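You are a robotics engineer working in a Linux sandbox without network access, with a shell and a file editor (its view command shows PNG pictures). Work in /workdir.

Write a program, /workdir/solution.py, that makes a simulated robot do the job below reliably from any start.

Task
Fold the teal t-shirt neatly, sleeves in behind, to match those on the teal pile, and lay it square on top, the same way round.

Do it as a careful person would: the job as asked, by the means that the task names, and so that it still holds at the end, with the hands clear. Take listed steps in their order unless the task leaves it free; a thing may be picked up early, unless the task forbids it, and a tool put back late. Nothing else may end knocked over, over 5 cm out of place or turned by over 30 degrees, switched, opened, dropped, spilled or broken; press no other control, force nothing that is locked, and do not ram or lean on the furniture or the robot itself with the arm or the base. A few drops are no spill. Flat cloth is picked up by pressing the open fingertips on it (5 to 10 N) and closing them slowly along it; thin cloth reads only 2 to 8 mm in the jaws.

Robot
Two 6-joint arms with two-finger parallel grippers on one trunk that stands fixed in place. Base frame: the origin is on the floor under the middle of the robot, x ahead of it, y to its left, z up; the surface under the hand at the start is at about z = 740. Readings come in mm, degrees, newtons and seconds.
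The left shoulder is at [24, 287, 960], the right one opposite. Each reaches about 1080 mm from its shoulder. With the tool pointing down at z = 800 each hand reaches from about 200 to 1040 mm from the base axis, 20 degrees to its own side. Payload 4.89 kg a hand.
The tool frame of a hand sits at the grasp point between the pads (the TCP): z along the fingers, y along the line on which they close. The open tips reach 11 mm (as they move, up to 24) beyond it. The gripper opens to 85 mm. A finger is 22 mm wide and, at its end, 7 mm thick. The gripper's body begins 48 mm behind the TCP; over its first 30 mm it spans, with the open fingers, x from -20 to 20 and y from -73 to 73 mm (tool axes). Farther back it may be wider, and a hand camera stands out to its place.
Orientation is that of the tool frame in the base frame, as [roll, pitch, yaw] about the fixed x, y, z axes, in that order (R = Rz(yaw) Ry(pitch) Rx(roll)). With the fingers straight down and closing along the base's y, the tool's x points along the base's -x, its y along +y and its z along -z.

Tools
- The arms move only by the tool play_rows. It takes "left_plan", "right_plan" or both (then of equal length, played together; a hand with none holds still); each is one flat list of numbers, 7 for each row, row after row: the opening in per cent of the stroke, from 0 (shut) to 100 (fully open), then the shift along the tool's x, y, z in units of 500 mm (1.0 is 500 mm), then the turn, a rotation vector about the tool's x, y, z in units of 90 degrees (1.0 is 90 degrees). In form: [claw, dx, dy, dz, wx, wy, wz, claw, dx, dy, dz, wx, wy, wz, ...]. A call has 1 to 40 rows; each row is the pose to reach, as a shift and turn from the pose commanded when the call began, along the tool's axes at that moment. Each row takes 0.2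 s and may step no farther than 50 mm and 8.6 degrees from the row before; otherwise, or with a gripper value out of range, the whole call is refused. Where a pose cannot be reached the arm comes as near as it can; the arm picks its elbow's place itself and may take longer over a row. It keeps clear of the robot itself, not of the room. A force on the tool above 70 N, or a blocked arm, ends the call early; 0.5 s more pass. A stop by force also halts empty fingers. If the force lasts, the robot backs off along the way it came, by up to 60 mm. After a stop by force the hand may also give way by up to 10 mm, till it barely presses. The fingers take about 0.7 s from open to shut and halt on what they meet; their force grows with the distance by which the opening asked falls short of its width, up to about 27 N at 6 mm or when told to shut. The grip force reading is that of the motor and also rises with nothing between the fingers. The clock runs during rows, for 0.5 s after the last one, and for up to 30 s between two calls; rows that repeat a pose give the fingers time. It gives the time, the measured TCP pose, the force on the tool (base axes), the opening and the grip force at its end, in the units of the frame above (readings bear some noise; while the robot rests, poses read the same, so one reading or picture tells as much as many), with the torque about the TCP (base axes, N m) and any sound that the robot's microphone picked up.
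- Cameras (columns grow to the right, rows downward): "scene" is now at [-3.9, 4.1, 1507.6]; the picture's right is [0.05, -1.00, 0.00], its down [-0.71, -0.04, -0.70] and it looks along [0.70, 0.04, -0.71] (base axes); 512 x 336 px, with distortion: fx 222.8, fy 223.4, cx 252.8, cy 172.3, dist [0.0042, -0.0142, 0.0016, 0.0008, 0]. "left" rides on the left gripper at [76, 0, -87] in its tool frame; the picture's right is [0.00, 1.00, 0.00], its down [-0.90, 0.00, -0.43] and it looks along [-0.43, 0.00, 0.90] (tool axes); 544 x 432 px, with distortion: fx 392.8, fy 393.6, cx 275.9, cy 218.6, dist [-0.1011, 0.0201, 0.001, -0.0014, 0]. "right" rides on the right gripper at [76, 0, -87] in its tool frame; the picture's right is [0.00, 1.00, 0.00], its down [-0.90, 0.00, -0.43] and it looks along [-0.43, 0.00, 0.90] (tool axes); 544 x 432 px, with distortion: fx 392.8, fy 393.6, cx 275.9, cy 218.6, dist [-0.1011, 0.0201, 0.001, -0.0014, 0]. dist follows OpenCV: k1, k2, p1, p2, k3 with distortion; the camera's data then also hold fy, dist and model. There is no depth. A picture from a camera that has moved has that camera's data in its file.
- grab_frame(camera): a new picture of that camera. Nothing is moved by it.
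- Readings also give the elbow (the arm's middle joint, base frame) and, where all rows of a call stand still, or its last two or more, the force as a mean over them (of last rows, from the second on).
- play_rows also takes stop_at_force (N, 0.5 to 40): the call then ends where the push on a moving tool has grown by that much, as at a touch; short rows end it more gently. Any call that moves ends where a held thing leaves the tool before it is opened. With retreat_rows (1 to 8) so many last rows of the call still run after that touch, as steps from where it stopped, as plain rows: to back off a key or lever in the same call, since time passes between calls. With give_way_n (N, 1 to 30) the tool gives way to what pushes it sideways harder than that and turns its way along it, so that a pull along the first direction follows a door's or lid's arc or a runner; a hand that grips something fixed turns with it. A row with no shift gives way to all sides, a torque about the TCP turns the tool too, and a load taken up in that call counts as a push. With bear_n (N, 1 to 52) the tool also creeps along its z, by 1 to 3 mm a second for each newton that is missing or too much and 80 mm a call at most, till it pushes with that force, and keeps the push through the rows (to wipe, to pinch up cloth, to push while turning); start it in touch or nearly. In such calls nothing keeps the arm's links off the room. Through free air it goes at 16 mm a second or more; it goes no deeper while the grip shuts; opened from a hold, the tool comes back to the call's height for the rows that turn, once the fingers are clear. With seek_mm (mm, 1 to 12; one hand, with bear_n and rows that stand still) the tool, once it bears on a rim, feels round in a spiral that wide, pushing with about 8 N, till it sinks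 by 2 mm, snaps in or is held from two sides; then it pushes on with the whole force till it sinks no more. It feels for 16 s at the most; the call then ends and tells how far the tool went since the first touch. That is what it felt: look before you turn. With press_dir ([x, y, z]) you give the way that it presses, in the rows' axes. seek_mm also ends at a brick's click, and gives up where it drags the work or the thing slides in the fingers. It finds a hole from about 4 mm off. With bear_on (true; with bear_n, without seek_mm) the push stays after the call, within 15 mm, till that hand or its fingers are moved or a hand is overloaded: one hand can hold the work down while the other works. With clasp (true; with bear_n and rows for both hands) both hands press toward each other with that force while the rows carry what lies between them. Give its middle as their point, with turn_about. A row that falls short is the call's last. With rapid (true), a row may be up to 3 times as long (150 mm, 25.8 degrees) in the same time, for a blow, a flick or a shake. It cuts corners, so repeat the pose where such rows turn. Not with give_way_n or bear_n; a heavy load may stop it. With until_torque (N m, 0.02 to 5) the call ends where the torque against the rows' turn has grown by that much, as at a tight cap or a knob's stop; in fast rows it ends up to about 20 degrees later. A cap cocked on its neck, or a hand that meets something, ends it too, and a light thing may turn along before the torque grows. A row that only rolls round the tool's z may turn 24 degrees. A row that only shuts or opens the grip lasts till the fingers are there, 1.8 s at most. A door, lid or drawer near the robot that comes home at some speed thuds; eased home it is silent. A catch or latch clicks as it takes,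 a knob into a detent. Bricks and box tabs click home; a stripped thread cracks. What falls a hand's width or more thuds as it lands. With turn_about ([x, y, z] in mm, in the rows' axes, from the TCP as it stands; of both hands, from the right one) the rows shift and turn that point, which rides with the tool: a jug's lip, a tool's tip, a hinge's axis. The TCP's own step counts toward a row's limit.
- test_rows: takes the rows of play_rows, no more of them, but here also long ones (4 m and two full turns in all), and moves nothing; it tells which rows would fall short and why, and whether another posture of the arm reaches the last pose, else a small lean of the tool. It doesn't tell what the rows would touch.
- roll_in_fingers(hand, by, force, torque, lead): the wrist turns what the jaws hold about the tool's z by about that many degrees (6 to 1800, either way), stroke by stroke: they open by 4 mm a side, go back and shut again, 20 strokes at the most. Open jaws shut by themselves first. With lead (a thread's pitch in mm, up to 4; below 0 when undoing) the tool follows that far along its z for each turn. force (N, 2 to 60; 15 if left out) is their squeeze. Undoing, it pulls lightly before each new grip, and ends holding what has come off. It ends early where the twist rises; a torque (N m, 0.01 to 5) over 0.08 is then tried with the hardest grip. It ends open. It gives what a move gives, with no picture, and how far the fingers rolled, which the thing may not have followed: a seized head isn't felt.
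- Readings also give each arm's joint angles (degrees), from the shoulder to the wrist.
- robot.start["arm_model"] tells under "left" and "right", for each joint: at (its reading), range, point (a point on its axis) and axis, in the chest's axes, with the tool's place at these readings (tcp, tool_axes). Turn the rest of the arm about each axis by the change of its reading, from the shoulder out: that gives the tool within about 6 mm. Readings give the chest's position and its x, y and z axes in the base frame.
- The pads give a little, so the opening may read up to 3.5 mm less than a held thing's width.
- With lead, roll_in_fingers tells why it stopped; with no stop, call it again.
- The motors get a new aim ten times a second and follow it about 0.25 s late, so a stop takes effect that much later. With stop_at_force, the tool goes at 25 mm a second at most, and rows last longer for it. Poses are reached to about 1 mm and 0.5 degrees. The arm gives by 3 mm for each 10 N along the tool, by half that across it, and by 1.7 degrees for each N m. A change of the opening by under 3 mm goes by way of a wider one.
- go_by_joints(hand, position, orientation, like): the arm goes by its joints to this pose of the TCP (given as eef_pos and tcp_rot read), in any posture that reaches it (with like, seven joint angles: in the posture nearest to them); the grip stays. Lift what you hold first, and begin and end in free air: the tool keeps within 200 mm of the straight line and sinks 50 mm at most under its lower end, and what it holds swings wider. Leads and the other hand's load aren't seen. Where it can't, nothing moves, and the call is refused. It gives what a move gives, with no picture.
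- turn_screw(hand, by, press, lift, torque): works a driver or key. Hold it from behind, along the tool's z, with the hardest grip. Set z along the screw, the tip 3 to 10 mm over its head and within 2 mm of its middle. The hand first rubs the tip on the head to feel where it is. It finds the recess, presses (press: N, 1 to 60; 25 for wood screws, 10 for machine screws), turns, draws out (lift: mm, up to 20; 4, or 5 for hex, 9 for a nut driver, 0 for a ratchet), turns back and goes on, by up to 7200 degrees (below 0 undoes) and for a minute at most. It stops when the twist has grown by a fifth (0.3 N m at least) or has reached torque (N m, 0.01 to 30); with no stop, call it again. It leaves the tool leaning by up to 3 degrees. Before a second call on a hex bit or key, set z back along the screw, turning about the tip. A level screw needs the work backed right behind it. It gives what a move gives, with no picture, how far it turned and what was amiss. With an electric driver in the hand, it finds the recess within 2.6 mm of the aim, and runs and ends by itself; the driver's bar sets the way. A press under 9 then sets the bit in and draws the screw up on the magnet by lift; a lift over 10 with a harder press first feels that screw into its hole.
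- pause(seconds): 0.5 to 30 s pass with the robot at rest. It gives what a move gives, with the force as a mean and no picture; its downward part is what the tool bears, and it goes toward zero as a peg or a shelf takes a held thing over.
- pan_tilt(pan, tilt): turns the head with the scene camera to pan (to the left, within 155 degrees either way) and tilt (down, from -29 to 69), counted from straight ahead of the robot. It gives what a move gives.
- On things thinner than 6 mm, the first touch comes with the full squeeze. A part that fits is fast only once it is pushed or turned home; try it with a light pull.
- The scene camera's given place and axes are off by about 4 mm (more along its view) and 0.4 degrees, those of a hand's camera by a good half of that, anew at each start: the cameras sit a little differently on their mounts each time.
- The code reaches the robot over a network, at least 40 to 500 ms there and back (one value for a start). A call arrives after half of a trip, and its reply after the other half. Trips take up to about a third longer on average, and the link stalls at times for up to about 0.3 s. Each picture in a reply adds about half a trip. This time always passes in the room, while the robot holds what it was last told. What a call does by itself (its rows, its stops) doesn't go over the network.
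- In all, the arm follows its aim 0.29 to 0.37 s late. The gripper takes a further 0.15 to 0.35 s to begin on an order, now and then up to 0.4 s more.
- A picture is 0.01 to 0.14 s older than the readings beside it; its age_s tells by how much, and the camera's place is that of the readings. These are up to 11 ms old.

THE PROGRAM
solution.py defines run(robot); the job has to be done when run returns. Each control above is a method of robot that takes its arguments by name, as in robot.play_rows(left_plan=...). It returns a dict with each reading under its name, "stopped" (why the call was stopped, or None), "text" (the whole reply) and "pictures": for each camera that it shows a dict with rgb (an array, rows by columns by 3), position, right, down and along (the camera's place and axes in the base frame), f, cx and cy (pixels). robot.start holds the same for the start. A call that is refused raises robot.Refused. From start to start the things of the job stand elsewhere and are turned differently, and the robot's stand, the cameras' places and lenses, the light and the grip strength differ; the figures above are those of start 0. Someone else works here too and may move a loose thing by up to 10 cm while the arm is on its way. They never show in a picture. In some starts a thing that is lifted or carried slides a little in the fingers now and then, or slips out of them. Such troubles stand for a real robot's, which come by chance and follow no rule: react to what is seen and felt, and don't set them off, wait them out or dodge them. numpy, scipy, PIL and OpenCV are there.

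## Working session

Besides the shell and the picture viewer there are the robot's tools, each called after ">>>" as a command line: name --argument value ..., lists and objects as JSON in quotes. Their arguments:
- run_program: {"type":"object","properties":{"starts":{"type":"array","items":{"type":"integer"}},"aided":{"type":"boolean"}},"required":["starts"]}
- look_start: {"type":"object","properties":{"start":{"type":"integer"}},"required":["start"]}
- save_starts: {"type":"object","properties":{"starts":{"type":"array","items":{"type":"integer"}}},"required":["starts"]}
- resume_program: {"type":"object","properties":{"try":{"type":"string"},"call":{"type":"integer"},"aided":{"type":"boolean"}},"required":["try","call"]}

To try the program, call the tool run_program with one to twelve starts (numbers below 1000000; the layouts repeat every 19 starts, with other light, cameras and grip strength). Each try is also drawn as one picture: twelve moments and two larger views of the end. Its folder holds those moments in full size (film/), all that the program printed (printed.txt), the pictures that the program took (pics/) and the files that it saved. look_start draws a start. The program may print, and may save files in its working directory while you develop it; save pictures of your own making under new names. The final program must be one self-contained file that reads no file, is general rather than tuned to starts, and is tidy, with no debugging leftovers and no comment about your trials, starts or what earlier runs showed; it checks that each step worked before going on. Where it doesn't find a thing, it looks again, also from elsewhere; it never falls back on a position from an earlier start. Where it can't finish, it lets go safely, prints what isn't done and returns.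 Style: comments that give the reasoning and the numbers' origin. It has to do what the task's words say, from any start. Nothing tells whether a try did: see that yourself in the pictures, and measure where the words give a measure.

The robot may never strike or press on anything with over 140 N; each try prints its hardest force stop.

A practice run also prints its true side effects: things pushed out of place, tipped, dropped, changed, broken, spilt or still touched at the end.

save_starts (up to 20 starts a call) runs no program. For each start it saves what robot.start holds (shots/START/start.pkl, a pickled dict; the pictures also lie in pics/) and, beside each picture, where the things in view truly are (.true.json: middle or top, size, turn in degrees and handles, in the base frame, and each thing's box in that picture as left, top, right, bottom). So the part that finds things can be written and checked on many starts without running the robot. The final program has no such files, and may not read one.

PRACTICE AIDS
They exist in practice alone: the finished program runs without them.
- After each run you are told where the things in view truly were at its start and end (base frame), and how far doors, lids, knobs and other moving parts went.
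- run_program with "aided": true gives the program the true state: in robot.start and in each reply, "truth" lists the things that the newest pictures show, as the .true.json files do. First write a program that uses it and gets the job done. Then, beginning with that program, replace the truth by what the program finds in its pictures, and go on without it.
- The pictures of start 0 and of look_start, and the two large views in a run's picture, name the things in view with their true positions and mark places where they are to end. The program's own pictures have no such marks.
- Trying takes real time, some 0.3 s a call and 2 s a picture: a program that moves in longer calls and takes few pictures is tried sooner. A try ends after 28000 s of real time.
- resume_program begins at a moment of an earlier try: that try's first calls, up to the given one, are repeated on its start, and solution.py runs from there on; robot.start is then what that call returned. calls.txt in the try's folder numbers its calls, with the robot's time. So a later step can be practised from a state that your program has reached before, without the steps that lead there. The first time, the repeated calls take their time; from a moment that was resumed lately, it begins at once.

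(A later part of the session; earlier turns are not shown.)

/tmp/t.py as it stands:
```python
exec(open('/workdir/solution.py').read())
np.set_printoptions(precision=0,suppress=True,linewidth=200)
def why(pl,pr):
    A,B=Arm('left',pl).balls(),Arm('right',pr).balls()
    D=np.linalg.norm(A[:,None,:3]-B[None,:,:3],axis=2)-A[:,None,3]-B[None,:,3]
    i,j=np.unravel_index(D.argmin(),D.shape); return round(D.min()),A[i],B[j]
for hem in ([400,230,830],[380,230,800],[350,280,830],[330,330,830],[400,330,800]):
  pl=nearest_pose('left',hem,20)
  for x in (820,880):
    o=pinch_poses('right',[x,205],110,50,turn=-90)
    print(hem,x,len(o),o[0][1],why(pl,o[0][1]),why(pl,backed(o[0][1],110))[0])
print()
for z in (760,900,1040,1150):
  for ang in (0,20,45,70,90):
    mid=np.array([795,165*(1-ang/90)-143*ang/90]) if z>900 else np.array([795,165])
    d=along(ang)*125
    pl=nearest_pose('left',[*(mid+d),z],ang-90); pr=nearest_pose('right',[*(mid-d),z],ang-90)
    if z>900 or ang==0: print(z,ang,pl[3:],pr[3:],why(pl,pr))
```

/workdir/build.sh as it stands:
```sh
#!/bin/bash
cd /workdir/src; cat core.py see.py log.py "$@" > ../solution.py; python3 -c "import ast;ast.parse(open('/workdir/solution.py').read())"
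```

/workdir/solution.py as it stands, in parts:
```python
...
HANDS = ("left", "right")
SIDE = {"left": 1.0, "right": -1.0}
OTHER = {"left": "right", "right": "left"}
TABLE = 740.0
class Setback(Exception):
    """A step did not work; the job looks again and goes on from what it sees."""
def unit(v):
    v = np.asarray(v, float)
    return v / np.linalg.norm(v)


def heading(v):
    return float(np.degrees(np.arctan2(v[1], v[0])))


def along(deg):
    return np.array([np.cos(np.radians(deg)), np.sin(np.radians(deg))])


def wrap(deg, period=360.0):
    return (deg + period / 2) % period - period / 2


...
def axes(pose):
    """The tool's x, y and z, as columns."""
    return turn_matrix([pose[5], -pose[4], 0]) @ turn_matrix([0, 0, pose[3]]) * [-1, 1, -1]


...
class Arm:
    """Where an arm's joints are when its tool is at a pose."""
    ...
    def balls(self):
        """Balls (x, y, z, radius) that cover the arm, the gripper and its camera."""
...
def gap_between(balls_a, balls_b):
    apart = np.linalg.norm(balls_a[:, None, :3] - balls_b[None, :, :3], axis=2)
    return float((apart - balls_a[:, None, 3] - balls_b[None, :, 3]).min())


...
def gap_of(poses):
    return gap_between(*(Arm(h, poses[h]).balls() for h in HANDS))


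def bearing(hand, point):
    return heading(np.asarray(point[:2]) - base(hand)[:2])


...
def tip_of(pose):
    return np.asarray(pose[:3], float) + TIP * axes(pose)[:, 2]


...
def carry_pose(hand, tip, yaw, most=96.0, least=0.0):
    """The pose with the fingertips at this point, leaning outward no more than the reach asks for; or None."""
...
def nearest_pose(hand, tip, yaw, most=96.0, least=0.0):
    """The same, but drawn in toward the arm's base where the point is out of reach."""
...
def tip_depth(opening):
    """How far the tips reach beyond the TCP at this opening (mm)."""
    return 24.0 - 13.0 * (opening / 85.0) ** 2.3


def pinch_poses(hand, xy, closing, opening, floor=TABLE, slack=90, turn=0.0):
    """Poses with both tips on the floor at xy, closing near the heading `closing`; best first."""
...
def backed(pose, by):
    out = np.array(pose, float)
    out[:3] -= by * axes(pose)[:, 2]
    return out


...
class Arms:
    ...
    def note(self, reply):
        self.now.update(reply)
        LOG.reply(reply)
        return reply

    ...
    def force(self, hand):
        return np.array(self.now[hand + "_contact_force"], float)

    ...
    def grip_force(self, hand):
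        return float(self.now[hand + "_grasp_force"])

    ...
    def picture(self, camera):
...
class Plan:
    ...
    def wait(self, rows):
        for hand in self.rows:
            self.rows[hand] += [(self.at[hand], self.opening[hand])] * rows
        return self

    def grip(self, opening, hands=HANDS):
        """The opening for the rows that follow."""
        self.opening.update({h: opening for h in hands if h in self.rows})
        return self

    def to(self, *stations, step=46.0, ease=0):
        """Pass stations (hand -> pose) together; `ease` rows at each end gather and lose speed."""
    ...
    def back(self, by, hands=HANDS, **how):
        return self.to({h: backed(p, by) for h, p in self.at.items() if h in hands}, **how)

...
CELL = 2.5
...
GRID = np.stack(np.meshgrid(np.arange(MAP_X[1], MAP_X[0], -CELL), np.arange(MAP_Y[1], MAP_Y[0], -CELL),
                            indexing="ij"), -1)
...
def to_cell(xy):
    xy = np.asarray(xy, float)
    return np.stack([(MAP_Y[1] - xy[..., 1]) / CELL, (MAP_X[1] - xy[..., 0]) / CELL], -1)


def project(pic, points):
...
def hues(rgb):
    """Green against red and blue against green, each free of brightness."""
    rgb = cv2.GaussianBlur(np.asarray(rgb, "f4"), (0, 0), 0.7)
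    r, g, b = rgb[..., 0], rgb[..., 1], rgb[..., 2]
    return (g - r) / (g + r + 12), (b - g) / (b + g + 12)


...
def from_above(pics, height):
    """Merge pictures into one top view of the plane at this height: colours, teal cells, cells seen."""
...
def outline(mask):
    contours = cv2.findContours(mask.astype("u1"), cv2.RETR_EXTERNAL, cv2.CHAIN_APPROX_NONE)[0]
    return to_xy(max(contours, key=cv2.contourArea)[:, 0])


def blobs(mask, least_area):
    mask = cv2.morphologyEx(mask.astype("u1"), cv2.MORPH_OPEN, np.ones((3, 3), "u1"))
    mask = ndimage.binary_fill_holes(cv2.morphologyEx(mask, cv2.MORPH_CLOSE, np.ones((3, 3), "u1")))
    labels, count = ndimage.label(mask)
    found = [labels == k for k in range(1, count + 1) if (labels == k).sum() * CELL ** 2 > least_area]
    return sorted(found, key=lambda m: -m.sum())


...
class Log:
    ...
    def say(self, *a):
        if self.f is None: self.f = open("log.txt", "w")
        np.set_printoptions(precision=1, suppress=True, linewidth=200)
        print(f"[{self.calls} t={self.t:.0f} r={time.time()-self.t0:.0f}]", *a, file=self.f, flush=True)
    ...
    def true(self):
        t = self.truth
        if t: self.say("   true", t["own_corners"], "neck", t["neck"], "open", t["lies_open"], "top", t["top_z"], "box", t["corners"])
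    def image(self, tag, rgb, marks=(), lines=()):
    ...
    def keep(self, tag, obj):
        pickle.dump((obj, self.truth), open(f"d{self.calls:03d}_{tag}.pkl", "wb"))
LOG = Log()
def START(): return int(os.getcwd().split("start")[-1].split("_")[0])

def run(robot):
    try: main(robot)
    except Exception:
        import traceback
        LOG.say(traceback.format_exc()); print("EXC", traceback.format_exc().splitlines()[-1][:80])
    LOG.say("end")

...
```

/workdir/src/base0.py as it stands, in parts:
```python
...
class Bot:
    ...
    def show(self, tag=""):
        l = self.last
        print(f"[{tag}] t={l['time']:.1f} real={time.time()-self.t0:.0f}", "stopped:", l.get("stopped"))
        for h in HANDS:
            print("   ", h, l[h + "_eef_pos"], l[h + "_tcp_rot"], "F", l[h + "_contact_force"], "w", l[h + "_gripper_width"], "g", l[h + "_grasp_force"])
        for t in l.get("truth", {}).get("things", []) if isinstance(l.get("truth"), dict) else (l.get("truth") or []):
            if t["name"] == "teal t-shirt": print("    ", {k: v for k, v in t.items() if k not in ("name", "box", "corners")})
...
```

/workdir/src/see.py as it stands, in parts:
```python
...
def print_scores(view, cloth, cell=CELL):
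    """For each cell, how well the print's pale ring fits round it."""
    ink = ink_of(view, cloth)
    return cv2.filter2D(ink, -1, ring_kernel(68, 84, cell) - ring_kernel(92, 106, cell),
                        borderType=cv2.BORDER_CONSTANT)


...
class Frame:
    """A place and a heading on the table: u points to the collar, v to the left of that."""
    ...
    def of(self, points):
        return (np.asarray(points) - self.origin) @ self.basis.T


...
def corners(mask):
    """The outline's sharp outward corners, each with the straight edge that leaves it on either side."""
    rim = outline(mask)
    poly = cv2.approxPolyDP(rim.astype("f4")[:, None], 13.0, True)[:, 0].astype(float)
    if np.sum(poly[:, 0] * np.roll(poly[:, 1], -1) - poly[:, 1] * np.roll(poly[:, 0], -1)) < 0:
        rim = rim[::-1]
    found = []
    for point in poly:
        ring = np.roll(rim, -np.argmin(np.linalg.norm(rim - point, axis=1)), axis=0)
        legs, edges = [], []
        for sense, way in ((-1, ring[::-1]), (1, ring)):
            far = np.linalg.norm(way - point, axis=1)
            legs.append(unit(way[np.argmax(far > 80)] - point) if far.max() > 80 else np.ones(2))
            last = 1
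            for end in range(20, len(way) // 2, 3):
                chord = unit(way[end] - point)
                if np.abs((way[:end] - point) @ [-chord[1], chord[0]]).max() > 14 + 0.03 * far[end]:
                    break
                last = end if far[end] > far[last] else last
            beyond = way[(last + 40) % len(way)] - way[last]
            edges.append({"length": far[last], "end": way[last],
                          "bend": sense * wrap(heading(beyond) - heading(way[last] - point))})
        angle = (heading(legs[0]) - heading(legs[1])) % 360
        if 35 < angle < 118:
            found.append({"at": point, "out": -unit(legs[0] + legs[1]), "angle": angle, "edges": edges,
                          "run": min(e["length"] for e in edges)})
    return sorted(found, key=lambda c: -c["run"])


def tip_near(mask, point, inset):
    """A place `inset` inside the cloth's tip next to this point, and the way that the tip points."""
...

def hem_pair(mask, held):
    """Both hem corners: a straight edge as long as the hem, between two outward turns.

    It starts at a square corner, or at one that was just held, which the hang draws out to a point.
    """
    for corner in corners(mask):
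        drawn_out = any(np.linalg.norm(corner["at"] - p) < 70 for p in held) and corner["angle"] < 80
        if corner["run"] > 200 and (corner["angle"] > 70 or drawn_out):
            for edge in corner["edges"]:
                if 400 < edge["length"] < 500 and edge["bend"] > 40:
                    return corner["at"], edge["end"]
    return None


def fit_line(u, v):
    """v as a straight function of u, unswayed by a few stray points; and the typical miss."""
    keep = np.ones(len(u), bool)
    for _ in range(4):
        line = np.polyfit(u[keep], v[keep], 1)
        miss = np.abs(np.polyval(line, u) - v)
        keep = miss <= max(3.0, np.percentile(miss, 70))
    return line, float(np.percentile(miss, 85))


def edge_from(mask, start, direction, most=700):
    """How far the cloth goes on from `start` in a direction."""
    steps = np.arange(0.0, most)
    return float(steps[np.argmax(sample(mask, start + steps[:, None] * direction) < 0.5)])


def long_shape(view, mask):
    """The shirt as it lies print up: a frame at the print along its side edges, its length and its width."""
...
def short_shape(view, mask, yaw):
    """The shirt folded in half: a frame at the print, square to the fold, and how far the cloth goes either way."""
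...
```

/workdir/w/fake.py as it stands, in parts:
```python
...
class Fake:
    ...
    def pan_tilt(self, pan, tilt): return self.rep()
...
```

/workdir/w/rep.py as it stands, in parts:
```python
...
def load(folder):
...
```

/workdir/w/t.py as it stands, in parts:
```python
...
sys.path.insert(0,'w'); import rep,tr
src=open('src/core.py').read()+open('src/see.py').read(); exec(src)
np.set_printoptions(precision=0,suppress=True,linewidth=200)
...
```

View /workdir/w/a.png

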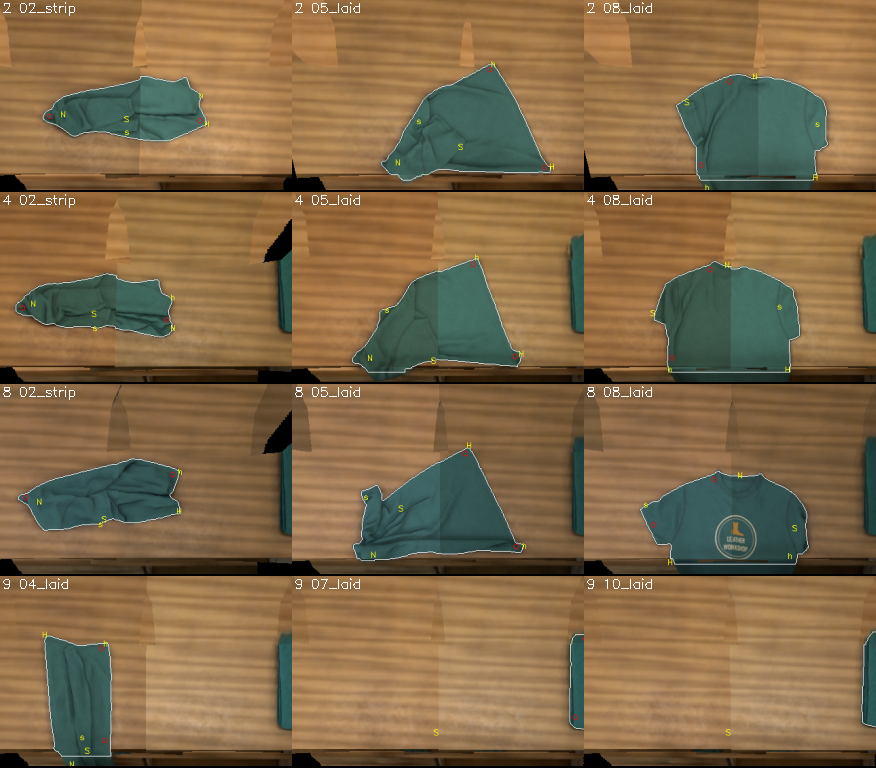

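```bash
cd /workdir; python3 - <<'EOF'
s=open('src/see.py').read()
a=s.index('def hem_pair'); b=s.index('def fit_line')
s=s[:a]+'''def hem_pair(mask, held):
    """Both hem corners: a straight edge as long as the hem, between two outward turns.

    A corner that was just held lies drawn out to a point, and the hem beside it may be gathered.
    """
    for corner in corners(mask):
        for edge in corner["edges"]:
            square = corner["angle"] > 70 and edge["bend"] > 55
            if near_any(corner["at"], held):
                fits = corner["angle"] < 70 and edge["bend"] > 30 and edge["length"] > 400
            elif near_any(edge["end"], held):
                fits = square and edge["length"] > 365
            else:
                fits = square and edge["length"] > 400 and corner["run"] > 200
            if fits and edge["length"] < 500:
                return corner["at"], edge["end"]
    return None


def near_any(point, others):
    return any(np.linalg.norm(point - other) < 80 for other in others)


'''+s[b:]
s=s.replace("if 35 < angle < 118","if 28 < angle < 118")
open('src/see.py','w').write(s)
EOF
python3 w/t.py
cat > src/job.py <<'EOF'


PILE_TOP = 779.0
PILE_HALF = np.array([186.0, 143.0])
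EDGE = 585.0
WIDE = 278.0
HIGH = 1360.0
STATION = np.array([795.0, -262.0])


class Hold:
    """Both hands holding the cloth on one line, which is moved and turned as a whole."""

    def __init__(self, arms):
        left, right = arms.tip("left"), arms.tip("right")
        self.mid = (left + right) / 2
        self.half = np.linalg.norm((left - right)[:2]) / 2
        self.line = heading(left - right)
        self.yaw = {h: arms.pose(h)[3] for h in HANDS}

    def tips(self, mid, line):
        return {h: np.asarray(mid, float) + [*(SIDE[h] * self.half * along(line)), 0] for h in HANDS}

    def turned(self, hand, tip, line):
        out = bearing(hand, tip)
        return float(np.clip(self.yaw[hand] + wrap(line - self.line), out - 135, out + 135))

    def farthest(self, x, y, z):
        while x > 600 and any(carry_pose(h, t, self.turned(h, t, 90)) is None for h, t in self.tips([x, y, z], 90).items()):
            x -= 8
        return x

    def at(self, mid, line=90.0):
        tips = self.tips(mid, line)
        yaw = {h: self.turned(h, t, line) for h, t in tips.items()}
        best = {h: nearest_pose(h, t, yaw[h]) for h, t in tips.items()}
        inner, gap = min(HANDS, key=lambda h: tips[h][0]), gap_of(best)
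        for least, skew in sorted(itertools.product((0, 12, 24, 36), (0, 12, 24, 36)), key=sum)[1:]:
            if gap > 50:
                break
            poses = {h: carry_pose(h, t, yaw[h], least * (h == inner), skew) for h, t in tips.items()}
            poses = {h: best[h] if p is None else p for h, p in poses.items()}
            if gap_of(poses) > gap:
                best, gap = poses, gap_of(poses)
        return best

    def way(self, start, end, count=4, lines=(90.0, 90.0)):
        start, end = np.asarray(start, float), np.asarray(end, float)
        return [self.at(start + t * (end - start), lines[0] + t * wrap(lines[1] - lines[0]))
                for t in np.linspace(0, 1, count + 1)[1:]]


class Job:
    def __init__(self, robot):
        self.arms = Arms(robot)
        self.pile = self.home = None
        self.held = []
        self.smooth_side = 1.0
        self.k = START()

    # ------------------------------------------------------------ looking
    def look_poses(self, y):
        return {"left": nearest_pose("left", [670, max(y + 190, 60), 1240], 0),
                "right": nearest_pose("right", [650, min(y - 190, -20), 1240], 0)}

    def over(self, xy):
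        """Look poses with the right hand's camera over this place."""
        return {"left": nearest_pose("left", [670, 160, 1240], 0),
                "right": nearest_pose("right", [xy[0] - 130, xy[1] + 20, 1240], 0)}

    def survey(self, cameras=("left", "right", "scene"), height=TABLE + 8, tag="look"):
        """A top view, and the loose shirt in it."""
        pics = [self.arms.picture(camera) for camera in cameras]
        self.view, cloth, _ = from_above(pics, height)
        LOG.keep(tag, pics); LOG.true()
        u, v = np.moveaxis(self.pile.of(GRID), -1, 0)
        cloth &= (GRID[..., 0] > EDGE - 15) & ~((np.abs(u) < 235) & (v < 158))
        found = blobs(cloth, 25000)
        if not found:
            LOG.image("none", self.view)
            raise Setback("the shirt is not in view")
        return found[0]

    def find_pile(self, guess, height=PILE_TOP, tag="pile"):
        """Look at the pile from above, and from beside that if it does not show."""
        for shift in ((0, 0), (0, 90), (-70, 30), (70, 30)):
            self.arms.plan().grip(85).to(self.over(np.add(guess, shift))).play()
            pic = self.arms.picture("right")
            self.view, self.cloth, _ = from_above([pic], height)
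            pile = find_pile(self.view, self.cloth, np.linalg.norm(GRID - guess, axis=-1) < 240)
            LOG.keep(tag, [pic]); LOG.say("pile", pile and (pile.origin, round(pile.yaw, 1))); LOG.true()
            if pile:
                LOG.image(tag, self.view, [], [pile.at(np.array([186, 186, -186, -186]), np.array([143, -143, -143, 143]))])
                return pile
            LOG.image(tag, self.view)
            if tag != "pile": return None
        raise Setback("the pile is not in view")

    def hanging(self, tag):
        """What the head camera sees below the hands: length, width at half of it, and whether the print shows."""
        pic = self.arms.picture("scene")
        left, right = self.arms.tip("left"), self.arms.tip("right")
        over, down = np.meshgrid(np.arange(-500, 500, 4.0), np.arange(-40, 860, 4.0))
        points = (left + right) / 2 + over[..., None] * unit(right - left) - down[..., None] * [0, 0, 1]
        u, v = project(pic, points)
        view = cv2.remap(pic["rgb"], u, v, cv2.INTER_LINEAR)
        cloth = cv2.remap(pic["teal"].astype("u1"), u, v, cv2.INTER_NEAREST) > 0
        cloth &= (np.abs(over) < np.linalg.norm(left - right) / 2 + 60) & (points[..., 2] > TABLE - 10)
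        LOG.image(tag, view); LOG.keep(tag, (pic, left, right)); LOG.true()
        found = blobs(cloth, 5000)
        if not found:
            raise Setback("nothing hangs from the hands")
        length = down[found[0]].max()
        width = 4.0 * found[0][np.argmin(np.abs(down[:, 0] - length / 2))].sum()
        score = print_scores(view, found[0], 4.0).max()
        LOG.say("  hang", length, width, round(score, 2))
        return length, width, score > 0.08

    # ------------------------------------------------------------ gripping
    def grips(self, points, closing, opening, floor=TABLE, slack=90, turn=0.0):
        """Poses for pinching at these points that keep the arms apart, or None."""
        options = [[(cost, hand, pose) for cost, pose in
                    pinch_poses(hand, points[hand], closing[hand], opening, floor, slack, turn)[:8]] for hand in points]
        for choice in sorted(itertools.product(*options), key=lambda c: sum(o[0] for o in c)):
            poses = {hand: pose for _, hand, pose in choice}
            if all(gap_of({h: backed(poses[h], by) if h in poses else self.arms.pose(h) for h in HANDS}) > 22
                   for by in (0, 110)):
                return poses
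        return None

    def pinch(self, poses, opening, press=7):
        arms = self.arms
        if poses is None:
            raise Setback("no way to reach the cloth")
        LOG.say("pinch", poses)
        arms.plan(poses).grip(opening).to({h: backed(p, 110) for h, p in poses.items()}).back(-60).back(-34, step=14).play()
        plan = arms.plan(poses).wait(4)
        if self.k % 3 == 0:
            still = dict(plan.at)
            for n, width in enumerate([*np.linspace(opening, 0, 12)[1:], 0, 0, 0]):
                plan.grip(width).to({h: p + [*(1.2 * (1 - n % 2) * axes(p)[:, 0]), 0, 0, 0] for h, p in still.items()})
        else:
            for width in np.linspace(opening, 0, 7)[1:]:
                plan.grip(width).wait(1)
        plan.wait(1).play(bear_n=press)
        LOG.say("  shut", [(arms.tip(h), arms.width(h), arms.grip_force(h)) for h in poses])
        for _ in range(2):
            weak = [h for h in poses if arms.grip_force(h) < 14 and arms.width(h) > 1]
            if weak:
                plan = arms.plan(weak)
                for hand in weak:
                    plan.grip(arms.width(hand) + 3.5, [hand])
                plan.wait(1).grip(0).wait(1).play(bear_n=press - 2)
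                LOG.say("  again", [(h, arms.width(h), arms.grip_force(h)) for h in weak])
        self.check(poses)

    def check(self, hands=HANDS):
        for hand in hands:
            if self.arms.width(hand) < 0.7:
                raise Setback("the %s hand holds no cloth" % hand)

    def let_go(self, poses):
        LOG.say("  let go", [(self.arms.tip(h), self.arms.width(h), self.arms.grip_force(h)) for h in HANDS])
        self.held = [self.arms.tip(h)[:2] for h in HANDS]
        self.arms.plan().grip(42).wait(1).back(70, step=25).grip(85).back(50).to(poses).play()

    def lift(self, hold, goal, line, first=130, step=46.0):
        """Lift what both hands hold straight up, then carry it to `goal` while its line turns."""
        up = np.array([*hold.mid[:2], TABLE + first])
        way = hold.way(up, goal, 2 + int(abs(wrap(line - hold.line)) // 15), (hold.line, line))
        self.arms.plan().to(hold.at(up, hold.line), *way, step=step, ease=2).play()
        self.check()

    def hang_up(self, goal, most, first=130):
        """Lift what both hands hold, turn it to face the robot and draw it taut."""
        arms, hold = self.arms, Hold(self.arms)
        hold.half *= 0.95
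        self.lift(hold, goal, 90.0, first)
        plan = arms.plan()
        plan.to({h: p + [0, SIDE[h] * (most - hold.half), 0, 0, 0, 0] for h, p in plan.at.items()}).play(stop_at_force=3)
        hold = Hold(arms)
        LOG.say("  taut", round(2 * hold.half), [(arms.force(h), arms.width(h), arms.grip_force(h)) for h in HANDS])
        self.check()
        hold.half -= 4
        return hold

    def lay(self, hold, y, start, end, length, height=35.0):
        """Let the hanging cloth down so that it lands at x = start and is drawn out to x = end."""
        top = [hold.farthest(start, y, TABLE + length + 10), y, TABLE + length + 10]
        self.arms.plan().to(hold.at(top), ease=2).to(*hold.way(top, [end, y, TABLE + height]), ease=2).play()

    def put_down(self):
        """After a setback: bring whatever is still held back onto the table and let go."""
        arms = self.arms
        held = [h for h in HANDS if arms.opening[h] == 0 and arms.width(h) >= 0.7]
        if len(held) == 2:
            hold = Hold(arms)
            self.lift(hold, [800, 230, HIGH], 90.0, max(hold.mid[2] - TABLE, 210))
            self.lay(hold, 230, 1000, 630, 450)
        elif held:
            hand, other = held[0], OTHER[held[0]]
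            yaw, tip = float(np.clip(arms.pose(hand)[3], -90, 90)), arms.tip(hand)
            arms.plan([other]).grip(85).back(60).to({other: nearest_pose(other, [520, 480 * SIDE[other], 1150], 0)}).play()
            way = [[*tip[:2], max(tip[2], 1000)], [760, 20, HIGH], [760, 480 if hand == "left" else 300, TABLE + 50]]
            arms.plan([hand]).to(*({hand: nearest_pose(hand, p, yaw)} for p in way), ease=2).play()
        self.let_go(self.look_poses(150))

    # ------------------------------------------------------------ opening the shirt out
    def two_points(self, mask, ends):
        tips = [tip_near(mask, end, 21) for end in ends]
        tips.sort(key=lambda t: -t[0][1])
        for first, second in (tips, tips[::-1]):
            points = {"left": first[0], "right": second[0]}
            turn = wrap(90 - heading(first[0] - second[0]))
            closing = {"left": heading(first[1]) + 90, "right": heading(second[1]) + 90}
            poses = self.grips(points, closing, 50, turn=turn) if abs(turn) < 125 else None
            if poses:
                return poses
        return None

    def choices(self, mask):
        """Pairs of places to lift the shirt by, the most promising first."""
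        rim, pair = outline(mask), hem_pair(mask, self.held)
        if pair:
            yield "hem", pair
        for corner in corners(mask):
            if corner["run"] > 170 and not near_any(corner["at"], self.held):
                for point in self.held:
                    if np.linalg.norm(point - corner["at"]) > 480:
                        yield "corner", (corner["at"], rim[np.argmin(np.linalg.norm(rim - point, axis=1))])
                yield "corner", (corner["at"], rim[np.argmax(np.linalg.norm(rim - corner["at"], axis=1))])
        long = np.linalg.eigh(np.cov(GRID[mask].T))[1][:, 1]
        for turn in (0, 20, -20, 45, -45, 70, -70, 90):
            reach = rim @ along(heading(long) + turn)
            ends = rim[reach > reach.max() - 12].mean(0), rim[reach < reach.min() + 12].mean(0)
            if not all(near_any(end, self.held) for end in ends):
                yield "ends", ends

    def open_out(self, mask):
        poses = None
        for kind, ends in self.choices(mask):
            poses = self.two_points(mask, ends)
            if poses:
                break
        LOG.image(kind, self.view, [tip_of(p) for p in (poses or {}).values()], [outline(mask)])
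        self.pinch(poses, 50)
        hold = self.hang_up([820, 0, HIGH + 20] if kind == "hem" else [820, 200, HIGH], 430)
        length, width, _ = self.hanging("hang")
        if 380 < 2 * hold.half < 500 and length > 570 and width > 370:
            self.by_the_side(hold)
        else:
            self.lay(hold, 200, 1000, 630, length)
            self.let_go(self.look_poses(200))

    def by_the_side(self, hold):
        """From the hang by the hem: lay the shoulders down, take one of them, and lay the shirt print up."""
        arms = self.arms
        self.lay(hold, 0, 925, 370, 645, height=90)
        self.check(["left"])
        arms.plan(["right"]).grip(60).wait(1).grip(85).back(100).to({"right": nearest_pose("right", [650, -20, 1240], 0)}).play()
        rim = outline(self.survey(("right", "scene"), tag="shoulder"))
        rim = rim[(rim[:, 0] > rim[:, 0].max() - 110) & (rim[:, 1] < arms.tip("left")[1] + 5)]
        shoulder = rim[np.argmax(rim @ [0.7, 1])] - [22, 20]
        while not pinch_poses("right", shoulder, 110, 50, slack=30) and shoulder[0] > EDGE + 60:
            shoulder[0] -= 12
        LOG.image("shoulder", self.view, [shoulder])
        self.pinch(self.grips({"right": shoulder}, {"right": 110}, 50, turn=-90), 50)
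        y = max(self.pile.origin[1] + 610, 100.0)
        hold = self.hang_up([820, y, HIGH], 360, first=260)
        _, _, facing = self.hanging("side")
        self.smooth_side = -1.0 if facing else 1.0
        if facing:
            self.lay(hold, y, 570, 1020, 450)
        else:
            self.lay(hold, y, 1065, 615, 450)
        self.let_go(self.look_poses(y))

    # ------------------------------------------------------------ folding
    def fold_hem(self, mask, shape):
        arms, frame = self.arms, shape["frame"]
        ends = [[s * edge_from(mask, frame.at(0, v), s * frame.basis[0]) for s in (1, -1)] for v in (130, -130)]
        middles = np.mean(ends, axis=1)
        slant = np.clip(np.degrees(np.arctan((middles[0] - middles[1]) / 260)), -6, 6)
        line = Frame(frame.at(np.clip(middles.mean() - 10, -120, -100), 0), frame.yaw - slant)
        points = {}
        for hand in HANDS:
            out = SIDE[hand] * line.basis[1]
            point = line.origin + out * (edge_from(mask, line.origin, out) - 18)
            while point[0] < EDGE + 16 or not pinch_poses(hand, point, line.yaw, 50, slack=20):
                point = point - 5 * out
            points[hand] = point
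        LOG.say("  hem line", ends, slant, line.origin)
        LOG.image("flat", self.view, points.values(), [outline(mask)])
        self.pinch(self.grips(points, dict.fromkeys(HANDS, line.yaw), 50, slack=20), 50)
        hold = Hold(arms)
        hold.half += 4
        x, y = 950 - hold.half, -50.0
        self.lift(hold, [x, y, TABLE + 410], 0.0, first=390, step=36)
        LOG.image("fold1", arms.picture("scene")["rgb"]); LOG.true()
        top = [x, y, TABLE + 345]
        plan = arms.plan().to(hold.at(top, 0), step=24, ease=1)
        plan.to(*hold.way(top, [x, y + 335, TABLE + 28], 4, (0, 0)), step=32, ease=2).play()
        self.check()
        self.let_go(self.over(self.pile.origin))

    def fold_sides(self, mask, shape):
        arms, pile, frame, side = self.arms, self.pile, shape["frame"], self.smooth_side
        v = side * (WIDE / 2 - 2)
        shoulder = np.clip(edge_from(mask, frame.at(0, v), frame.basis[0]), 195, 220)
        u = {"left": 17 - edge_from(mask, frame.at(0, v), -frame.basis[0]), "right": shoulder - 42}
        points = {h: frame.at(u[h], v) for h in HANDS}
        LOG.image("half", self.view, points.values(), [outline(mask)])
        self.pinch(self.grips(points, dict.fromkeys(HANDS, frame.yaw + 90), 44, slack=20, turn=90), 44)
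        hold, line = Hold(arms), pile.yaw + 180
        hold.half += 3
        mid = -4 - (shape["top"] - shape["fold"]) / 2 + (u["left"] + u["right"]) / 2

        def place(across, height):
            return np.array([*pile.at(mid, -side * across), PILE_TOP + height])
        turn_at = place(WIDE / 2 + 15, 256)
        if side > 0:
            way = [place(-290, 490), place(-30, 440), turn_at]
        else:
            way = [place(60, 540), place(-96, 520), place(-96, 500), turn_at]
        self.lift(hold, way[0], line, first=470, step=36)
        LOG.image("fold2", arms.picture("scene")["rgb"]); LOG.true()
        stations = [s for a, b in zip(way, way[1:]) for s in hold.way(a, b, 3, (line, line))]
        plan = arms.plan().to(*stations, step=28, ease=2).wait(1)
        plan.to(*hold.way(turn_at, place(15 - WIDE / 2, 30), 3, (line, line)), step=28, ease=2).play()
        LOG.image("laid", arms.picture("scene")["rgb"])
        self.check()
        self.let_go(self.over(pile.origin))

    # ------------------------------------------------------------ the pile
    def drag(self, shift, top, press=12):
        """Press on the middle of the pile and slide it."""
        pose = np.array([*self.pile.origin, top + tip_depth(85) + 5, self.pile.yaw + 90, 0, 0])
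        plan = self.arms.plan(["right"])
        plan.to({"right": backed(pose, 90)}).back(-90, step=24, ease=1).play()
        plan = self.arms.plan(["right"]).wait(5)
        plan.to({"right": pose + [*shift, 0, 0, 0, 0]}, step=18, ease=2).wait(2).play(bear_n=press)
        LOG.say("  dragged", self.arms.tip("right"), self.arms.force("right"))
        self.arms.plan(["right"]).back(90, step=24).play()

    def push(self, shift):
        pile = self.pile
        local = pile.basis @ shift
        pose = np.array([*pile.at(149 * local[0] / local[1], 149), 752, pile.yaw + 90, *(-35 * pile.basis[1])])
        pose = backed(pose, 11)
        start = pose + [*(-30 * unit(shift)), 0, 0, 0, 0]
        self.arms.plan(["right"]).to({"right": backed(start, 150)}).back(-100).back(-50, step=14).play()
        plan = self.arms.plan(["right"]).to({"right": pose + [*shift, 0, 0, 0, 0]}, step=14, ease=3).wait(1)
        plan.play()
        LOG.say("  pushed", self.arms.tip("right"), self.arms.force("right"))
        self.arms.plan(["right"]).back(130, step=30).play()

    def slide_pile(self, goal, within):
        for _ in range(3):
            shift = goal - self.pile.origin
            if np.linalg.norm(shift) < within:
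                return
            self.drag(shift * (1 + 4 / np.linalg.norm(shift)), PILE_TOP)
            self.pile = self.find_pile(goal)
        raise Setback("the pile does not slide")

    # ------------------------------------------------------------ the whole job
    def attempt(self):
        self.slide_pile(self.home.origin, 40)
        while True:
            mask = self.survey()
            shape = long_shape(self.view, mask)
            LOG.say("shape", shape and {k: (round(float(v), 2) if k != "frame" else (v.origin, round(v.yaw))) for k, v in shape.items()})
            if (shape and abs(wrap(shape["frame"].yaw + 90)) < 25 and 600 < shape["top"] + shape["hem"] < 730
                    and 400 < shape["width"] < 500):
                break
            if self.arms.now["time"] > 200: return
            self.open_out(mask)
        self.fold_hem(mask, shape)
        self.pile = self.home = self.find_pile(self.pile.origin)
        self.slide_pile(STATION, 15)
        self.arms.plan().to(self.look_poses(140)).play()
        mask = self.survey(height=TABLE + 12)
        shape = short_shape(self.view, mask, -90)
        LOG.say("half", shape and {k: (round(float(v), 2) if k != "frame" else (v.origin, round(v.yaw))) for k, v in shape.items()})
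        if not shape:
            LOG.image("bad", self.view)
            return
        self.fold_sides(mask, shape)
        self.find_pile(self.pile.origin, PILE_TOP + 12, "stack")
        shift = self.home.origin - self.pile.origin
        if self.k % 2:
            self.drag(shift * (1 + 4 / np.linalg.norm(shift)), PILE_TOP + 12, 16)
        else:
            self.push(shift)
        self.find_pile(self.home.origin, PILE_TOP + 12, "final")
        LOG.image("end", self.arms.picture("scene")["rgb"])


def main(robot):
    job = Job(robot)
    job.arms.note(robot.pan_tilt(pan=0, tilt=38))
    job.pile = job.home = job.find_pile(np.array([820.0, -500.0]))
    job.arms.plan().to(job.look_poses(-60)).play()
    while job.arms.now["time"] < 200:
        try:
            job.attempt()
            break
        except Setback as why:
            LOG.say("SETBACK", why)
            job.put_down()
    print("t", round(job.arms.now["time"]))
EOF
./build.sh job.py
cat > w/dry.py <<'EOF'
"""Dry run with stored and synthetic top views."""
import sys,os,pickle,time,glob,numpy as np,cv2
sys.path.insert(0,'/workdir/w'); from fake import Fake
k=int(sys.argv[1]); os.makedirs(f'/tmp/dry_start{k}',exist_ok=True); os.chdir(f'/tmp/dry_start{k}'); os.system('rm -f *')
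exec(open('/workdir/solution.py').read())
L=lambda s,n: pickle.load(open(f'/workdir/runs/007_start{s}/d{n}.pkl','rb'))[0]
def real(s,n,dx=0):
    v,c,_=from_above(L(s,n),748); sh=int(-dx/CELL); return np.roll(v,sh,0),np.roll(c,sh,0)
def synth(poly,o,yaw):
    f=Frame(o,yaw); v=np.zeros((*GRID.shape[:2],3),'u1'); v[:]=(170,120,70)
    P=np.array(poly,float); P=np.vstack([P,P[::-1]*[1,-1]])
    cv2.fillPoly(v,[to_cell(f.at(P[:,0],P[:,1])).astype('i4')],(45,100,90)); cv2.circle(v,tuple(int(q) for q in to_cell(f.origin)),30,(210,200,170),3)
    return v,hues(v)[0]>0.05
half=[(235,77),(185,225),(-112,225)]
views=[real(15,'005_look'),real(15,'016_look'),real(15,'026_look'),real(15,'035_shoulder'),real(15,'045_look',12+8*(k%3)),synth(half,(745,180),-90+4*(k%3-1))]
hangs=[(350,500,False),(430,300,False),(645,450,True),(570,600,k%4>1)]
pics=dict(zip(('left','right','scene'),L(15,'005_look')))
home=[(891,-483),(815,-584),(861,-474)][k%3]; pyaw=[3,-1,-4][k%3]
def survey(self,cameras=None,height=0,tag=''):
    self.view,cloth=views.pop(0)
    u,v=np.moveaxis(self.pile.of(GRID),-1,0); cloth=cloth&(GRID[...,0]>570)&~((abs(u)<235)&(v<158))&(GRID[...,1]>-310)
    return blobs(cloth,25000)[0]
def fp(self,guess,height=0,tag=''):
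    self.arms.plan().grip(85).to(self.over(guess)).play()
    return Frame(home if self.pile is None else guess,pyaw)
Job.survey=survey; Job.hanging=lambda s,t: hangs.pop(0); Job.find_pile=fp
op=Arms.play
def play(self,rows,**o):
    n=len(next(iter(rows.values()))); worst=[1e9,0,0,1e9,1e9,0]
    for i in range(n if 'stop_at_force' not in o else 1):
        P={h:rows[h][i][0] if h in rows else self.pose(h) for h in HANDS}; A={h:Arm(h,p) for h,p in P.items()}
        B={h:a.balls() for h,a in A.items()}
        worst=[min(worst[0],gap_between(*B.values())),max(worst[1],*(a.span for a in A.values())),max(worst[2],*(abs(a.roll) for a in A.values())),min(worst[3],*((b[:,2]-b[:,3]).min() for b in B.values())),
               min(worst[4],(B['right'][B['right'][:,0]>300][:,1]-B['right'][B['right'][:,0]>300][:,3]).min()-home[1]),max(worst[5],*(np.hypot(*p[4:]) for p in P.values()))]
        if os.environ.get('V') and LOG.calls>=int(os.environ['V']): LOG.say('      ',*[f'{tip_of(p).round()} {p[3:].round()}' for p in P.values()],round(gap_between(*B.values())))
    LOG.say('   !!' if worst[0]<40 or worst[1]>803 or worst[2]>150 or worst[4]<-195 else '     ',n,'gap/span/roll/low/wall/lean',np.array(worst).round())
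    if 'stop_at_force' in o:
        d=np.linalg.norm(self.tip('left')-self.tip('right')); tgt=[530,610,445,580][4-len(hangs)]
        rows={h:[(self.pose(h)+np.r_[unit(r[-1][0][:3]-self.pose(h)[:3])*min(45,(tgt-d)/2),0,0,0],0)] for h,r in rows.items()}; o={}
    return op(self,rows,**o)
Arms.play=play
r=Fake(lambda c,s:pics[c]); r.s['left_grasp_force']=r.s['right_grasp_force']=25
t=time.time(); run(r); print('cpu',round(time.time()-t,1))
EOF
python3 w/dry.py 0; grep -v "true\|shut\|let go" /tmp/dry_start0/log.txt | cut -c1-200
```

```text
006_start0 16:-(67) 29:-(29) 42:-(25)
006_start1 18:-(177) 31:-(58)
006_start10 16:-(89) 31:-(15) 46:-(37)
006_start11 20:-(154) 35:-(235)
006_start2 16:-(107) 31:e24(434) 46:-(399)
006_start3 20:-(137) 35:-(211)
006_start4 16:-(113) 31:e34(392) 46:-(432)
006_start5 20:-(175) 35:-(182)
006_start6 16:-(113) 29:-(18) 42:-(292)
006_start7 18:-(177) 31:-(178)
006_start8 16:-(145) 31:e30(423) 46:-(444)
006_start9 20:e436(227)
007_start12 16:-(207) 27:e19(376) 38:-(357) 49:-(371) 60:-(373) 71:e22(409)
007_start13 16:-(192) 27:e28(433) 37:e31(412) 48:e28(400) 59:e18(398)
007_start14 17:-(165) 27:e15(408) 48:e12(434) 58:-(198)
007_start15 16:-(164) 26:e27(401) 45:e13(424) 57:-(113) 68:-(278)
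007_start16 16:-(170) 26:e24(421) 46:e17(421) 56:-(189) 66:e322(292)
007_start17 16:-(168) 28:-(337) 39:e21(373) 49:e29(385) 69:e37(401)
007_start18 16:-(165) 27:e21(425) 37:e26(395) 48:e11(418) 59:e10(412)
007_start19 16:-(197) 27:e18(444) 38:e8(446) 49:e9(447) 61:e10(445)
007_start20 17:-(187) 28:e32(416) 39:e25(430) 49:e22(403) 60:e25(437)
007_start21 19:-(141) 30:e26(421) 42:e42(291) 53:e52(392) 65:e47(403)
007_start22 15:-(197) 25:e26(406) 36:e23(376) 47:e17(418) 57:e20(400) 68:e22(430)
007_start23 16:-(175) 28:e24(397) 39:e23(451) 49:e16(456) 60:e19(461) 70:-(423)
t 188
cpu 1.4
[1 t=0 r=0]       8 gap/span/roll/low/wall/lean [ 373.  772.   18.  902. -153.    0.]
[2 t=2 r=0]       6 gap/span/roll/low/wall/lean [ 285.  781.   14.  902. -122.    0.]
[3 t=4 r=0] shape None
[3 t=4 r=0] pinch {'left': array([744.8, 199.6, 760.2, -72.8,   0. ,  -0. ]), 'right': array([ 876.9, -235.1,  760.2,  108. ,    0. ,   -0. ])}
[3 t=4 r=0]       19 gap/span/roll/low/wall/lean [288. 764. 105. 758.  17.   0.]
[4 t=9 r=1]       19 gap/span/roll/low/wall/lean [354. 729. 105. 758.  23.   0.]
[5 t=14 r=1]       17 gap/span/roll/low/wall/lean [335. 785. 104. 773.  24.  45.]
[6 t=18 r=1]       5 gap/span/roll/low/wall/lean [445. 783. 104. 902.  78.  45.]
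[7 t=19 r=1]   taut 522 [(array([-0.3, -0.1, -0.4]), 4.0, 25.0), (array([0.3, 1. , 0. ]), 4.0, 25.0)]
[7 t=19 r=1]       23 gap/span/roll/low/wall/lean [404. 783. 107. 777.  55.  45.]
[8 t=24 r=1]       18 gap/span/roll/low/wall/lean [319. 780. 107. 777.  96.   6.]
[9 t=29 r=1] shape None
[9 t=29 r=1] pinch {'left': array([597.4, 489.9, 760.2,  98.9,   0. ,  -0. ]), 'right': array([862.2, -27.9, 760.2, -35.5,   0. ,  -0. ])}
[9 t=29 r=1]       18 gap/span/roll/low/wall/lean [326. 797.  77. 758.  92.   6.]
[10 t=33 r=1]       19 gap/span/roll/low/wall/lean [400. 785.  77. 758. 121.   0.]
[11 t=38 r=1]       17 gap/span/roll/low/wall/lean [373. 784.  78. 773.  66.  42.]
[12 t=42 r=1]       4 gap/span/roll/low/wall/lean [458. 787.  76. 902.  58.  42.]
[13 t=43 r=1]   taut 610 [(array([-0.3, -0.1, -0.4]), 4.0, 25.0), (array([0.3, 1. , 0. ]), 4.0, 25.0)]
[13 t=43 r=1]       23 gap/span/roll/low/wall/lean [422. 783.  80. 777.  42.  51.]
[14 t=48 r=1]       15 gap/span/roll/low/wall/lean [319. 780.  80. 777.  93.   6.]
[15 t=52 r=1] shape None
[15 t=52 r=1] pinch {'left': array([954.8,  52.4, 762.4, -19.7,  15.1,  -5.4]), 'right': array([ 619.8, -143.8,  760.2, -114.5,    0. ,    0. ])}
[15 t=52 r=1]       20 gap/span/roll/low/wall/lean [177. 790. 128. 758.  77.  16.]
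[16 t=57 r=1]       19 gap/span/roll/low/wall/lean [183. 790. 128. 758.  82.  16.]
[17 t=61 r=1]       18 gap/span/roll/low/wall/lean [167. 787. 128. 773.  39.  39.]
[18 t=66 r=1]       6 gap/span/roll/low/wall/lean [336. 770.  59. 902.  14.  39.]
[19 t=67 r=1]   taut 445 [(array([-0.3, -0.1, -0.4]), 4.0, 25.0), (array([0.3, 1. , 0. ]), 4.0, 25.0)]
[19 t=67 r=1]       26 gap/span/roll/low/wall/lean [286. 777.  66. 832.  17.  57.]
[20 t=73 r=1]       15 gap/span/roll/low/wall/lean [260. 780.  66. 832.  54.   6.]
[21 t=77 r=1] pinch {'right': array([829.7, 203.1, 762.9,  20. ,  22.6,   8.2])}
[21 t=77 r=1]       16 gap/span/roll/low/wall/lean [178. 790.  52. 760. 131.  24.]
[22 t=81 r=1]       19 gap/span/roll/low/wall/lean [197. 790.  52. 759. 222.  24.]
[23 t=85 r=1]       22 gap/span/roll/low/wall/lean [199. 788.  83. 774.  61.  42.]
[24 t=90 r=1]       4 gap/span/roll/low/wall/lean [406. 783.  80. 902.  54.  42.]
[25 t=91 r=1]   taut 528 [(array([-0.3, -0.1, -0.4]), 4.0, 25.0), (array([0.3, 1. , 0. ]), 4.0, 25.0)]
[25 t=91 r=1]       28 gap/span/roll/low/wall/lean [384. 783.  83. 777.  31.  75.]
[26 t=98 r=1]       15 gap/span/roll/low/wall/lean [287. 777.  83. 777.  83.   3.]
[27 t=102 r=1] shape {'frame': (array([813.3,  29.2]), 270), 'top': 233.92, 'hem': 409.0, 'left': 216.42, 'right': -218.68, 'width': 435.1, 'rough': 4.23, 'taper': 0.05}
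[27 t=102 r=1]   hem line [[202.0, -407.0], [225.0, -401.0]] -3.192034993364389 [812.6 134.5]
[27 t=102 r=1] pinch {'left': array([1011. ,  147. ,  762.9,    3.6,   24. ,    1.5]), 'right': array([606. , 121.5, 760.2,   3.6,   0. ,   0. ])}
[27 t=102 r=1]       17 gap/span/roll/low/wall/lean [ 61. 789.  31. 758. 112.  24.]
[28 t=106 r=1]       19 gap/span/roll/low/wall/lean [ 70. 789.  31. 758. 187.  24.]
[29 t=110 r=1]       19 gap/span/roll/low/wall/lean [ 71. 787.  31. 770. 134.  51.]
[31 t=115 r=1]       21 gap/span/roll/low/wall/lean [ 59. 779.  47. 766. 141.  50.]
[32 t=120 r=1]       24 gap/span/roll/low/wall/lean [  71.  792.   47.  766. -141.   36.]
[33 t=126 r=1]       1 gap/span/roll/low/wall/lean [ 454.  773.   15.  902. -141.    6.]
[34 t=127 r=1]       17 gap/span/roll/low/wall/lean [ 453.  772.  107.  777. -166.    6.]
[35 t=131 r=1]       23 gap/span/roll/low/wall/lean [ 411.  772.  107.  777. -166.    0.]
[36 t=136 r=1]   dragged [ 793.4 -258.3  775. ] [0.3 1.  0. ]
[36 t=136 r=1]       4 gap/span/roll/low/wall/lean [369. 772.  91. 800.  11.   0.]
[37 t=138 r=1]       12 gap/span/roll/low/wall/lean [306. 772.  83. 898.  11.   0.]
[38 t=141 r=1]       5 gap/span/roll/low/wall/lean [287. 782.  21. 902.  51.   3.]
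[39 t=143 r=1] half {'frame': (array([745., 180.]), -94), 'top': 235.0, 'fold': 114.53, 'rough': 0.56, 'width': 407.0}
[39 t=143 r=2] pinch {'left': array([888.2, 267.5, 761.1, -93.9,  -0. ,  -0. ]), 'right': array([870.1,  -0.7, 761.9, -93.9,   0.3,   4. ])}
[39 t=143 r=2]    !! 17 gap/span/roll/low/wall/lean [135. 804. 112. 759.  86.   4.]
[40 t=147 r=2]       19 gap/span/roll/low/wall/lean [135. 796. 112. 759. 125.   4.]
[41 t=152 r=2]       28 gap/span/roll/low/wall/lean [ 60. 792. 113. 771.  76.  51.]
[43 t=158 r=2]       37 gap/span/roll/low/wall/lean [  50.  785.   52.  811. -104.   50.]
[45 t=167 r=2]    !! 16 gap/span/roll/low/wall/lean [ 49. 806.  38. 811.  35.   0.]
[46 t=171 r=2]       1 gap/span/roll/low/wall/lean [306. 772.  11. 902.  35.   0.]
[47 t=172 r=2]       20 gap/span/roll/low/wall/lean [ 55. 772.  62. 743.  47.  35.]
[48 t=177 r=2]       24 gap/span/roll/low/wall/lean [246. 772.  85. 743.  44.  35.]
[49 t=182 r=2]   pushed [ 827.9 -342.3  744.6] [0.3 1.  0. ]
[49 t=182 r=2]       5 gap/span/roll/low/wall/lean [290. 772.  84. 764.  50.  35.]
[50 t=184 r=2]       13 gap/span/roll/low/wall/lean [ 288.  773.   74.  880. -141.   32.]
[52 t=188 r=2] end
```

```bash
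cd /workdir; for k in 1 2 3 6; do python3 w/dry.py $k; grep  "!!\|SETB\|Err\|SHORT" /tmp/dry_start$k/log.txt | cut -c1-200; done; V=41 python3 w/dry.py 2; grep -v "true\|shut\|let go" /tmp/dry_start2/log.txt | sed -n '/half/,$p' | cut -c18-160 | awk 'NR%3==1 || /gap/' | head -50
```

```text
t 179
cpu 1.3
t 177
cpu 1.4
[27 t=95 r=1]    !! 17 gap/span/roll/low/wall/lean [ 30. 780.  30. 758. 108.  32.]
[47 t=162 r=2]    !! 19 gap/span/roll/low/wall/lean [ 63. 806.  55. 743.  40.  35.]
t 188
cpu 1.5
[45 t=168 r=2]    !! 20 gap/span/roll/low/wall/lean [ 31. 780.  50. 809. -78.  27.]
t 189
cpu 1.5
[45 t=168 r=2]    !! 20 gap/span/roll/low/wall/lean [ 31. 780.  50. 809. -78.  27.]
t 177
cpu 1.4
lf {'frame': (array([745., 180.]), -86), 'top': 235.0, 'fold': 114.53, 'rough': 1.45, 'width': 397.0}
    16 gap/span/roll/low/wall/lean [129. 760. 112. 759. 103.   3.]
    11 gap/span/roll/low/wall/lean [129. 588. 112. 759. 116.   0.]
     [602. 268. 828.] [-86.   0.   0.] [620.  -3. 828.] [-86.   0.   0.] 130
     [602. 269. 934.] [-86.   0.   0.] [620.  -4. 934.] [-86.   0.   0.] 131
     [ 602.  270. 1039.] [-86.   0.   0.] [ 620.   -5. 1039.] [-86.   0.   0.] 133
     [ 602.  270. 1145.] [-86.   0.   0.] [ 620.   -5. 1145.] [-86.   0.   0.] 134
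     [ 599.  239. 1219.] [-79.   0.   0.] [ 651.  -32. 1219.] [-79.   3.   2.] 136
     [ 594.  145. 1245.] [-60.   0.   0.] [ 733.  -94. 1245.] [-60.  12.   6.] 133
     [ 596.   41. 1270.] [-41.   2.  -1.] [ 804. -141. 1270.] [-41.  22.   8.] 120
     [ 608.  -64. 1292.] [-24.  12. -10.] [ 860. -176. 1293.] [-24.  30.   9.] 107
     [ 628. -161. 1313.] [ -9.  18. -25.] [ 900. -202. 1313.] [-9. 38. 16.] 67
    29 gap/span/roll/low/wall/lean [ 59. 786. 112. 771. -10.  45.]
     [ 631. -247. 1312.] [ -4.  20. -37.] [ 908. -267. 1312.] [-4. 36. 15.] 62
     [ 625. -332. 1301.] [ -4.  23. -49.] [ 902. -351. 1301.] [-4. 35. 11.] 64
     [ 625. -338. 1271.] [ -4.  29. -39.] [ 901. -357. 1271.] [-4. 32.  2.] 57
     [ 629. -277. 1211.] [ -4.  21. -26.] [ 906. -297. 1211.] [-4. 25.  4.] 70
     [ 634. -217. 1152.] [ -4.  12. -16.] [ 910. -236. 1152.] [-4. 21.  7.] 66
     [ 638. -156. 1093.] [ -4.   7. -10.] [ 914. -176. 1093.] [-4. 18.  8.] 61
     [ 641. -104. 1041.] [-4.  9. -8.] [ 918. -123. 1041.] [-4. 17.  6.] 66
     [ 641. -104. 1029.] [-4.  8. -7.] [ 918. -123. 1029.] [-4. 16.  6.] 66
     [ 637. -160.  983.] [-4.  3. -3.] [ 914. -180.  983.] [-4.  9.  3.] 57
     [ 633. -224.  931.] [-4.  1. -2.] [ 909. -243.  931.] [-4.  4.  1.] 68
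     [ 629. -289.  879.] [-4.  4. -6.] [ 905. -308.  879.] [-4.  0.  0.] 60
     [ 624. -353.  826.] [ -4.  10. -14.] [ 900. -372.  826.] [-4.  0.  0.] 80
    38 gap/span/roll/low/wall/lean [  53.  785.   46.  810. -101.   56.]
     [ 613. -361.  853.] [ -4.  12. -17.] [ 899. -394.  856.] [-4.  0. -0.] 65
     [ 598. -339.  921.] [ -4.  12. -17.] [ 899. -394.  929.] [-4.  0. -0.] 44
     [ 614. -224.  994.] [ -3.   9. -13.] [ 845. -359. 1001.] [-3.  0. -0.] 148
     [ 631. -109. 1068.] [-2.  7. -9.] [ 791. -324. 1073.] [-2.  0. -0.] 171
     [ 648.    6. 1142.] [-1.  4. -5.] [ 737. -289. 1144.] [-1.  0. -0.] 220
     [ 664.  122. 1215.] [-0.  1. -1.] [ 683. -254. 1216.] [-0.  0. -0.] 281
    19 gap/span/roll/low/wall/lean [ 44. 778.  42. 810. -99.  21.]
     [ 670.  160. 1240.] [ 0.  0. -0.] [ 665. -242. 1240.] [0. 0. 0.] 306
    1 gap/span/roll/low/wall/lean [306. 772.  11. 902.  26.   0.]
     [ 670.  160. 1240.] [ 0. -0.  0.] [ 678. -202. 1177.] [14. -0. -6.] 246
     [ 670.  160. 1240.] [ 0. -0.  0.] [ 698. -141. 1084.] [ 36.  -1. -15.] 144
     [ 670.  160. 1240.] [ 0. -0.  0.] [718. -81. 991.] [ 57.  -2. -23.] 65
     [ 670.  160. 1240.] [ 0. -0.  0.] [738. -20. 898.] [ 79.  -2. -32.] 76
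     [ 670.  160. 1240.] [ 0. -0.  0.] [742. -38. 813.] [ 86.  -2. -35.] 155
     [ 670.  160. 1240.] [ 0. -0.  0.] [739. -72. 765.] [ 86.  -2. -35.] 213
 !! 19 gap/span/roll/low/wall/lean [ 63. 806.  55. 743.  40.  35.]
     [ 670.  160. 1240.] [ 0. -0.  0.] [ 744. -105.  745.] [ 86.  -2. -35.] 247
     [ 670.  160. 1240.] [ 0. -0.  0.] [ 756. -143.  745.] [ 86.  -2. -35.] 268
     [ 670.  160. 1240.] [ 0. -0.  0.] [ 768. -181.  745.] [ 86.  -2. -35.] 291
     [ 670.  160. 1240.] [ 0. -0.  0.] [ 780. -219.  745.] [ 86.  -2. -35.] 316
     [ 670.  160. 1240.] [ 0. -0.  0.] [ 791. -257.  745.] [ 86.  -2. -35.] 342
     [ 670.  160. 1240.] [ 0. -0.  0.] [ 803. -295.  745.] [ 86.  -2. -35.] 369
     [ 670.  160. 1240.] [ 0. -0.  0.] [ 812. -323.  745.] [ 86.  -2. -35.] 383
    23 gap/span/roll/low/wall/lean [240. 772.  75. 743.  42.  35.]
```

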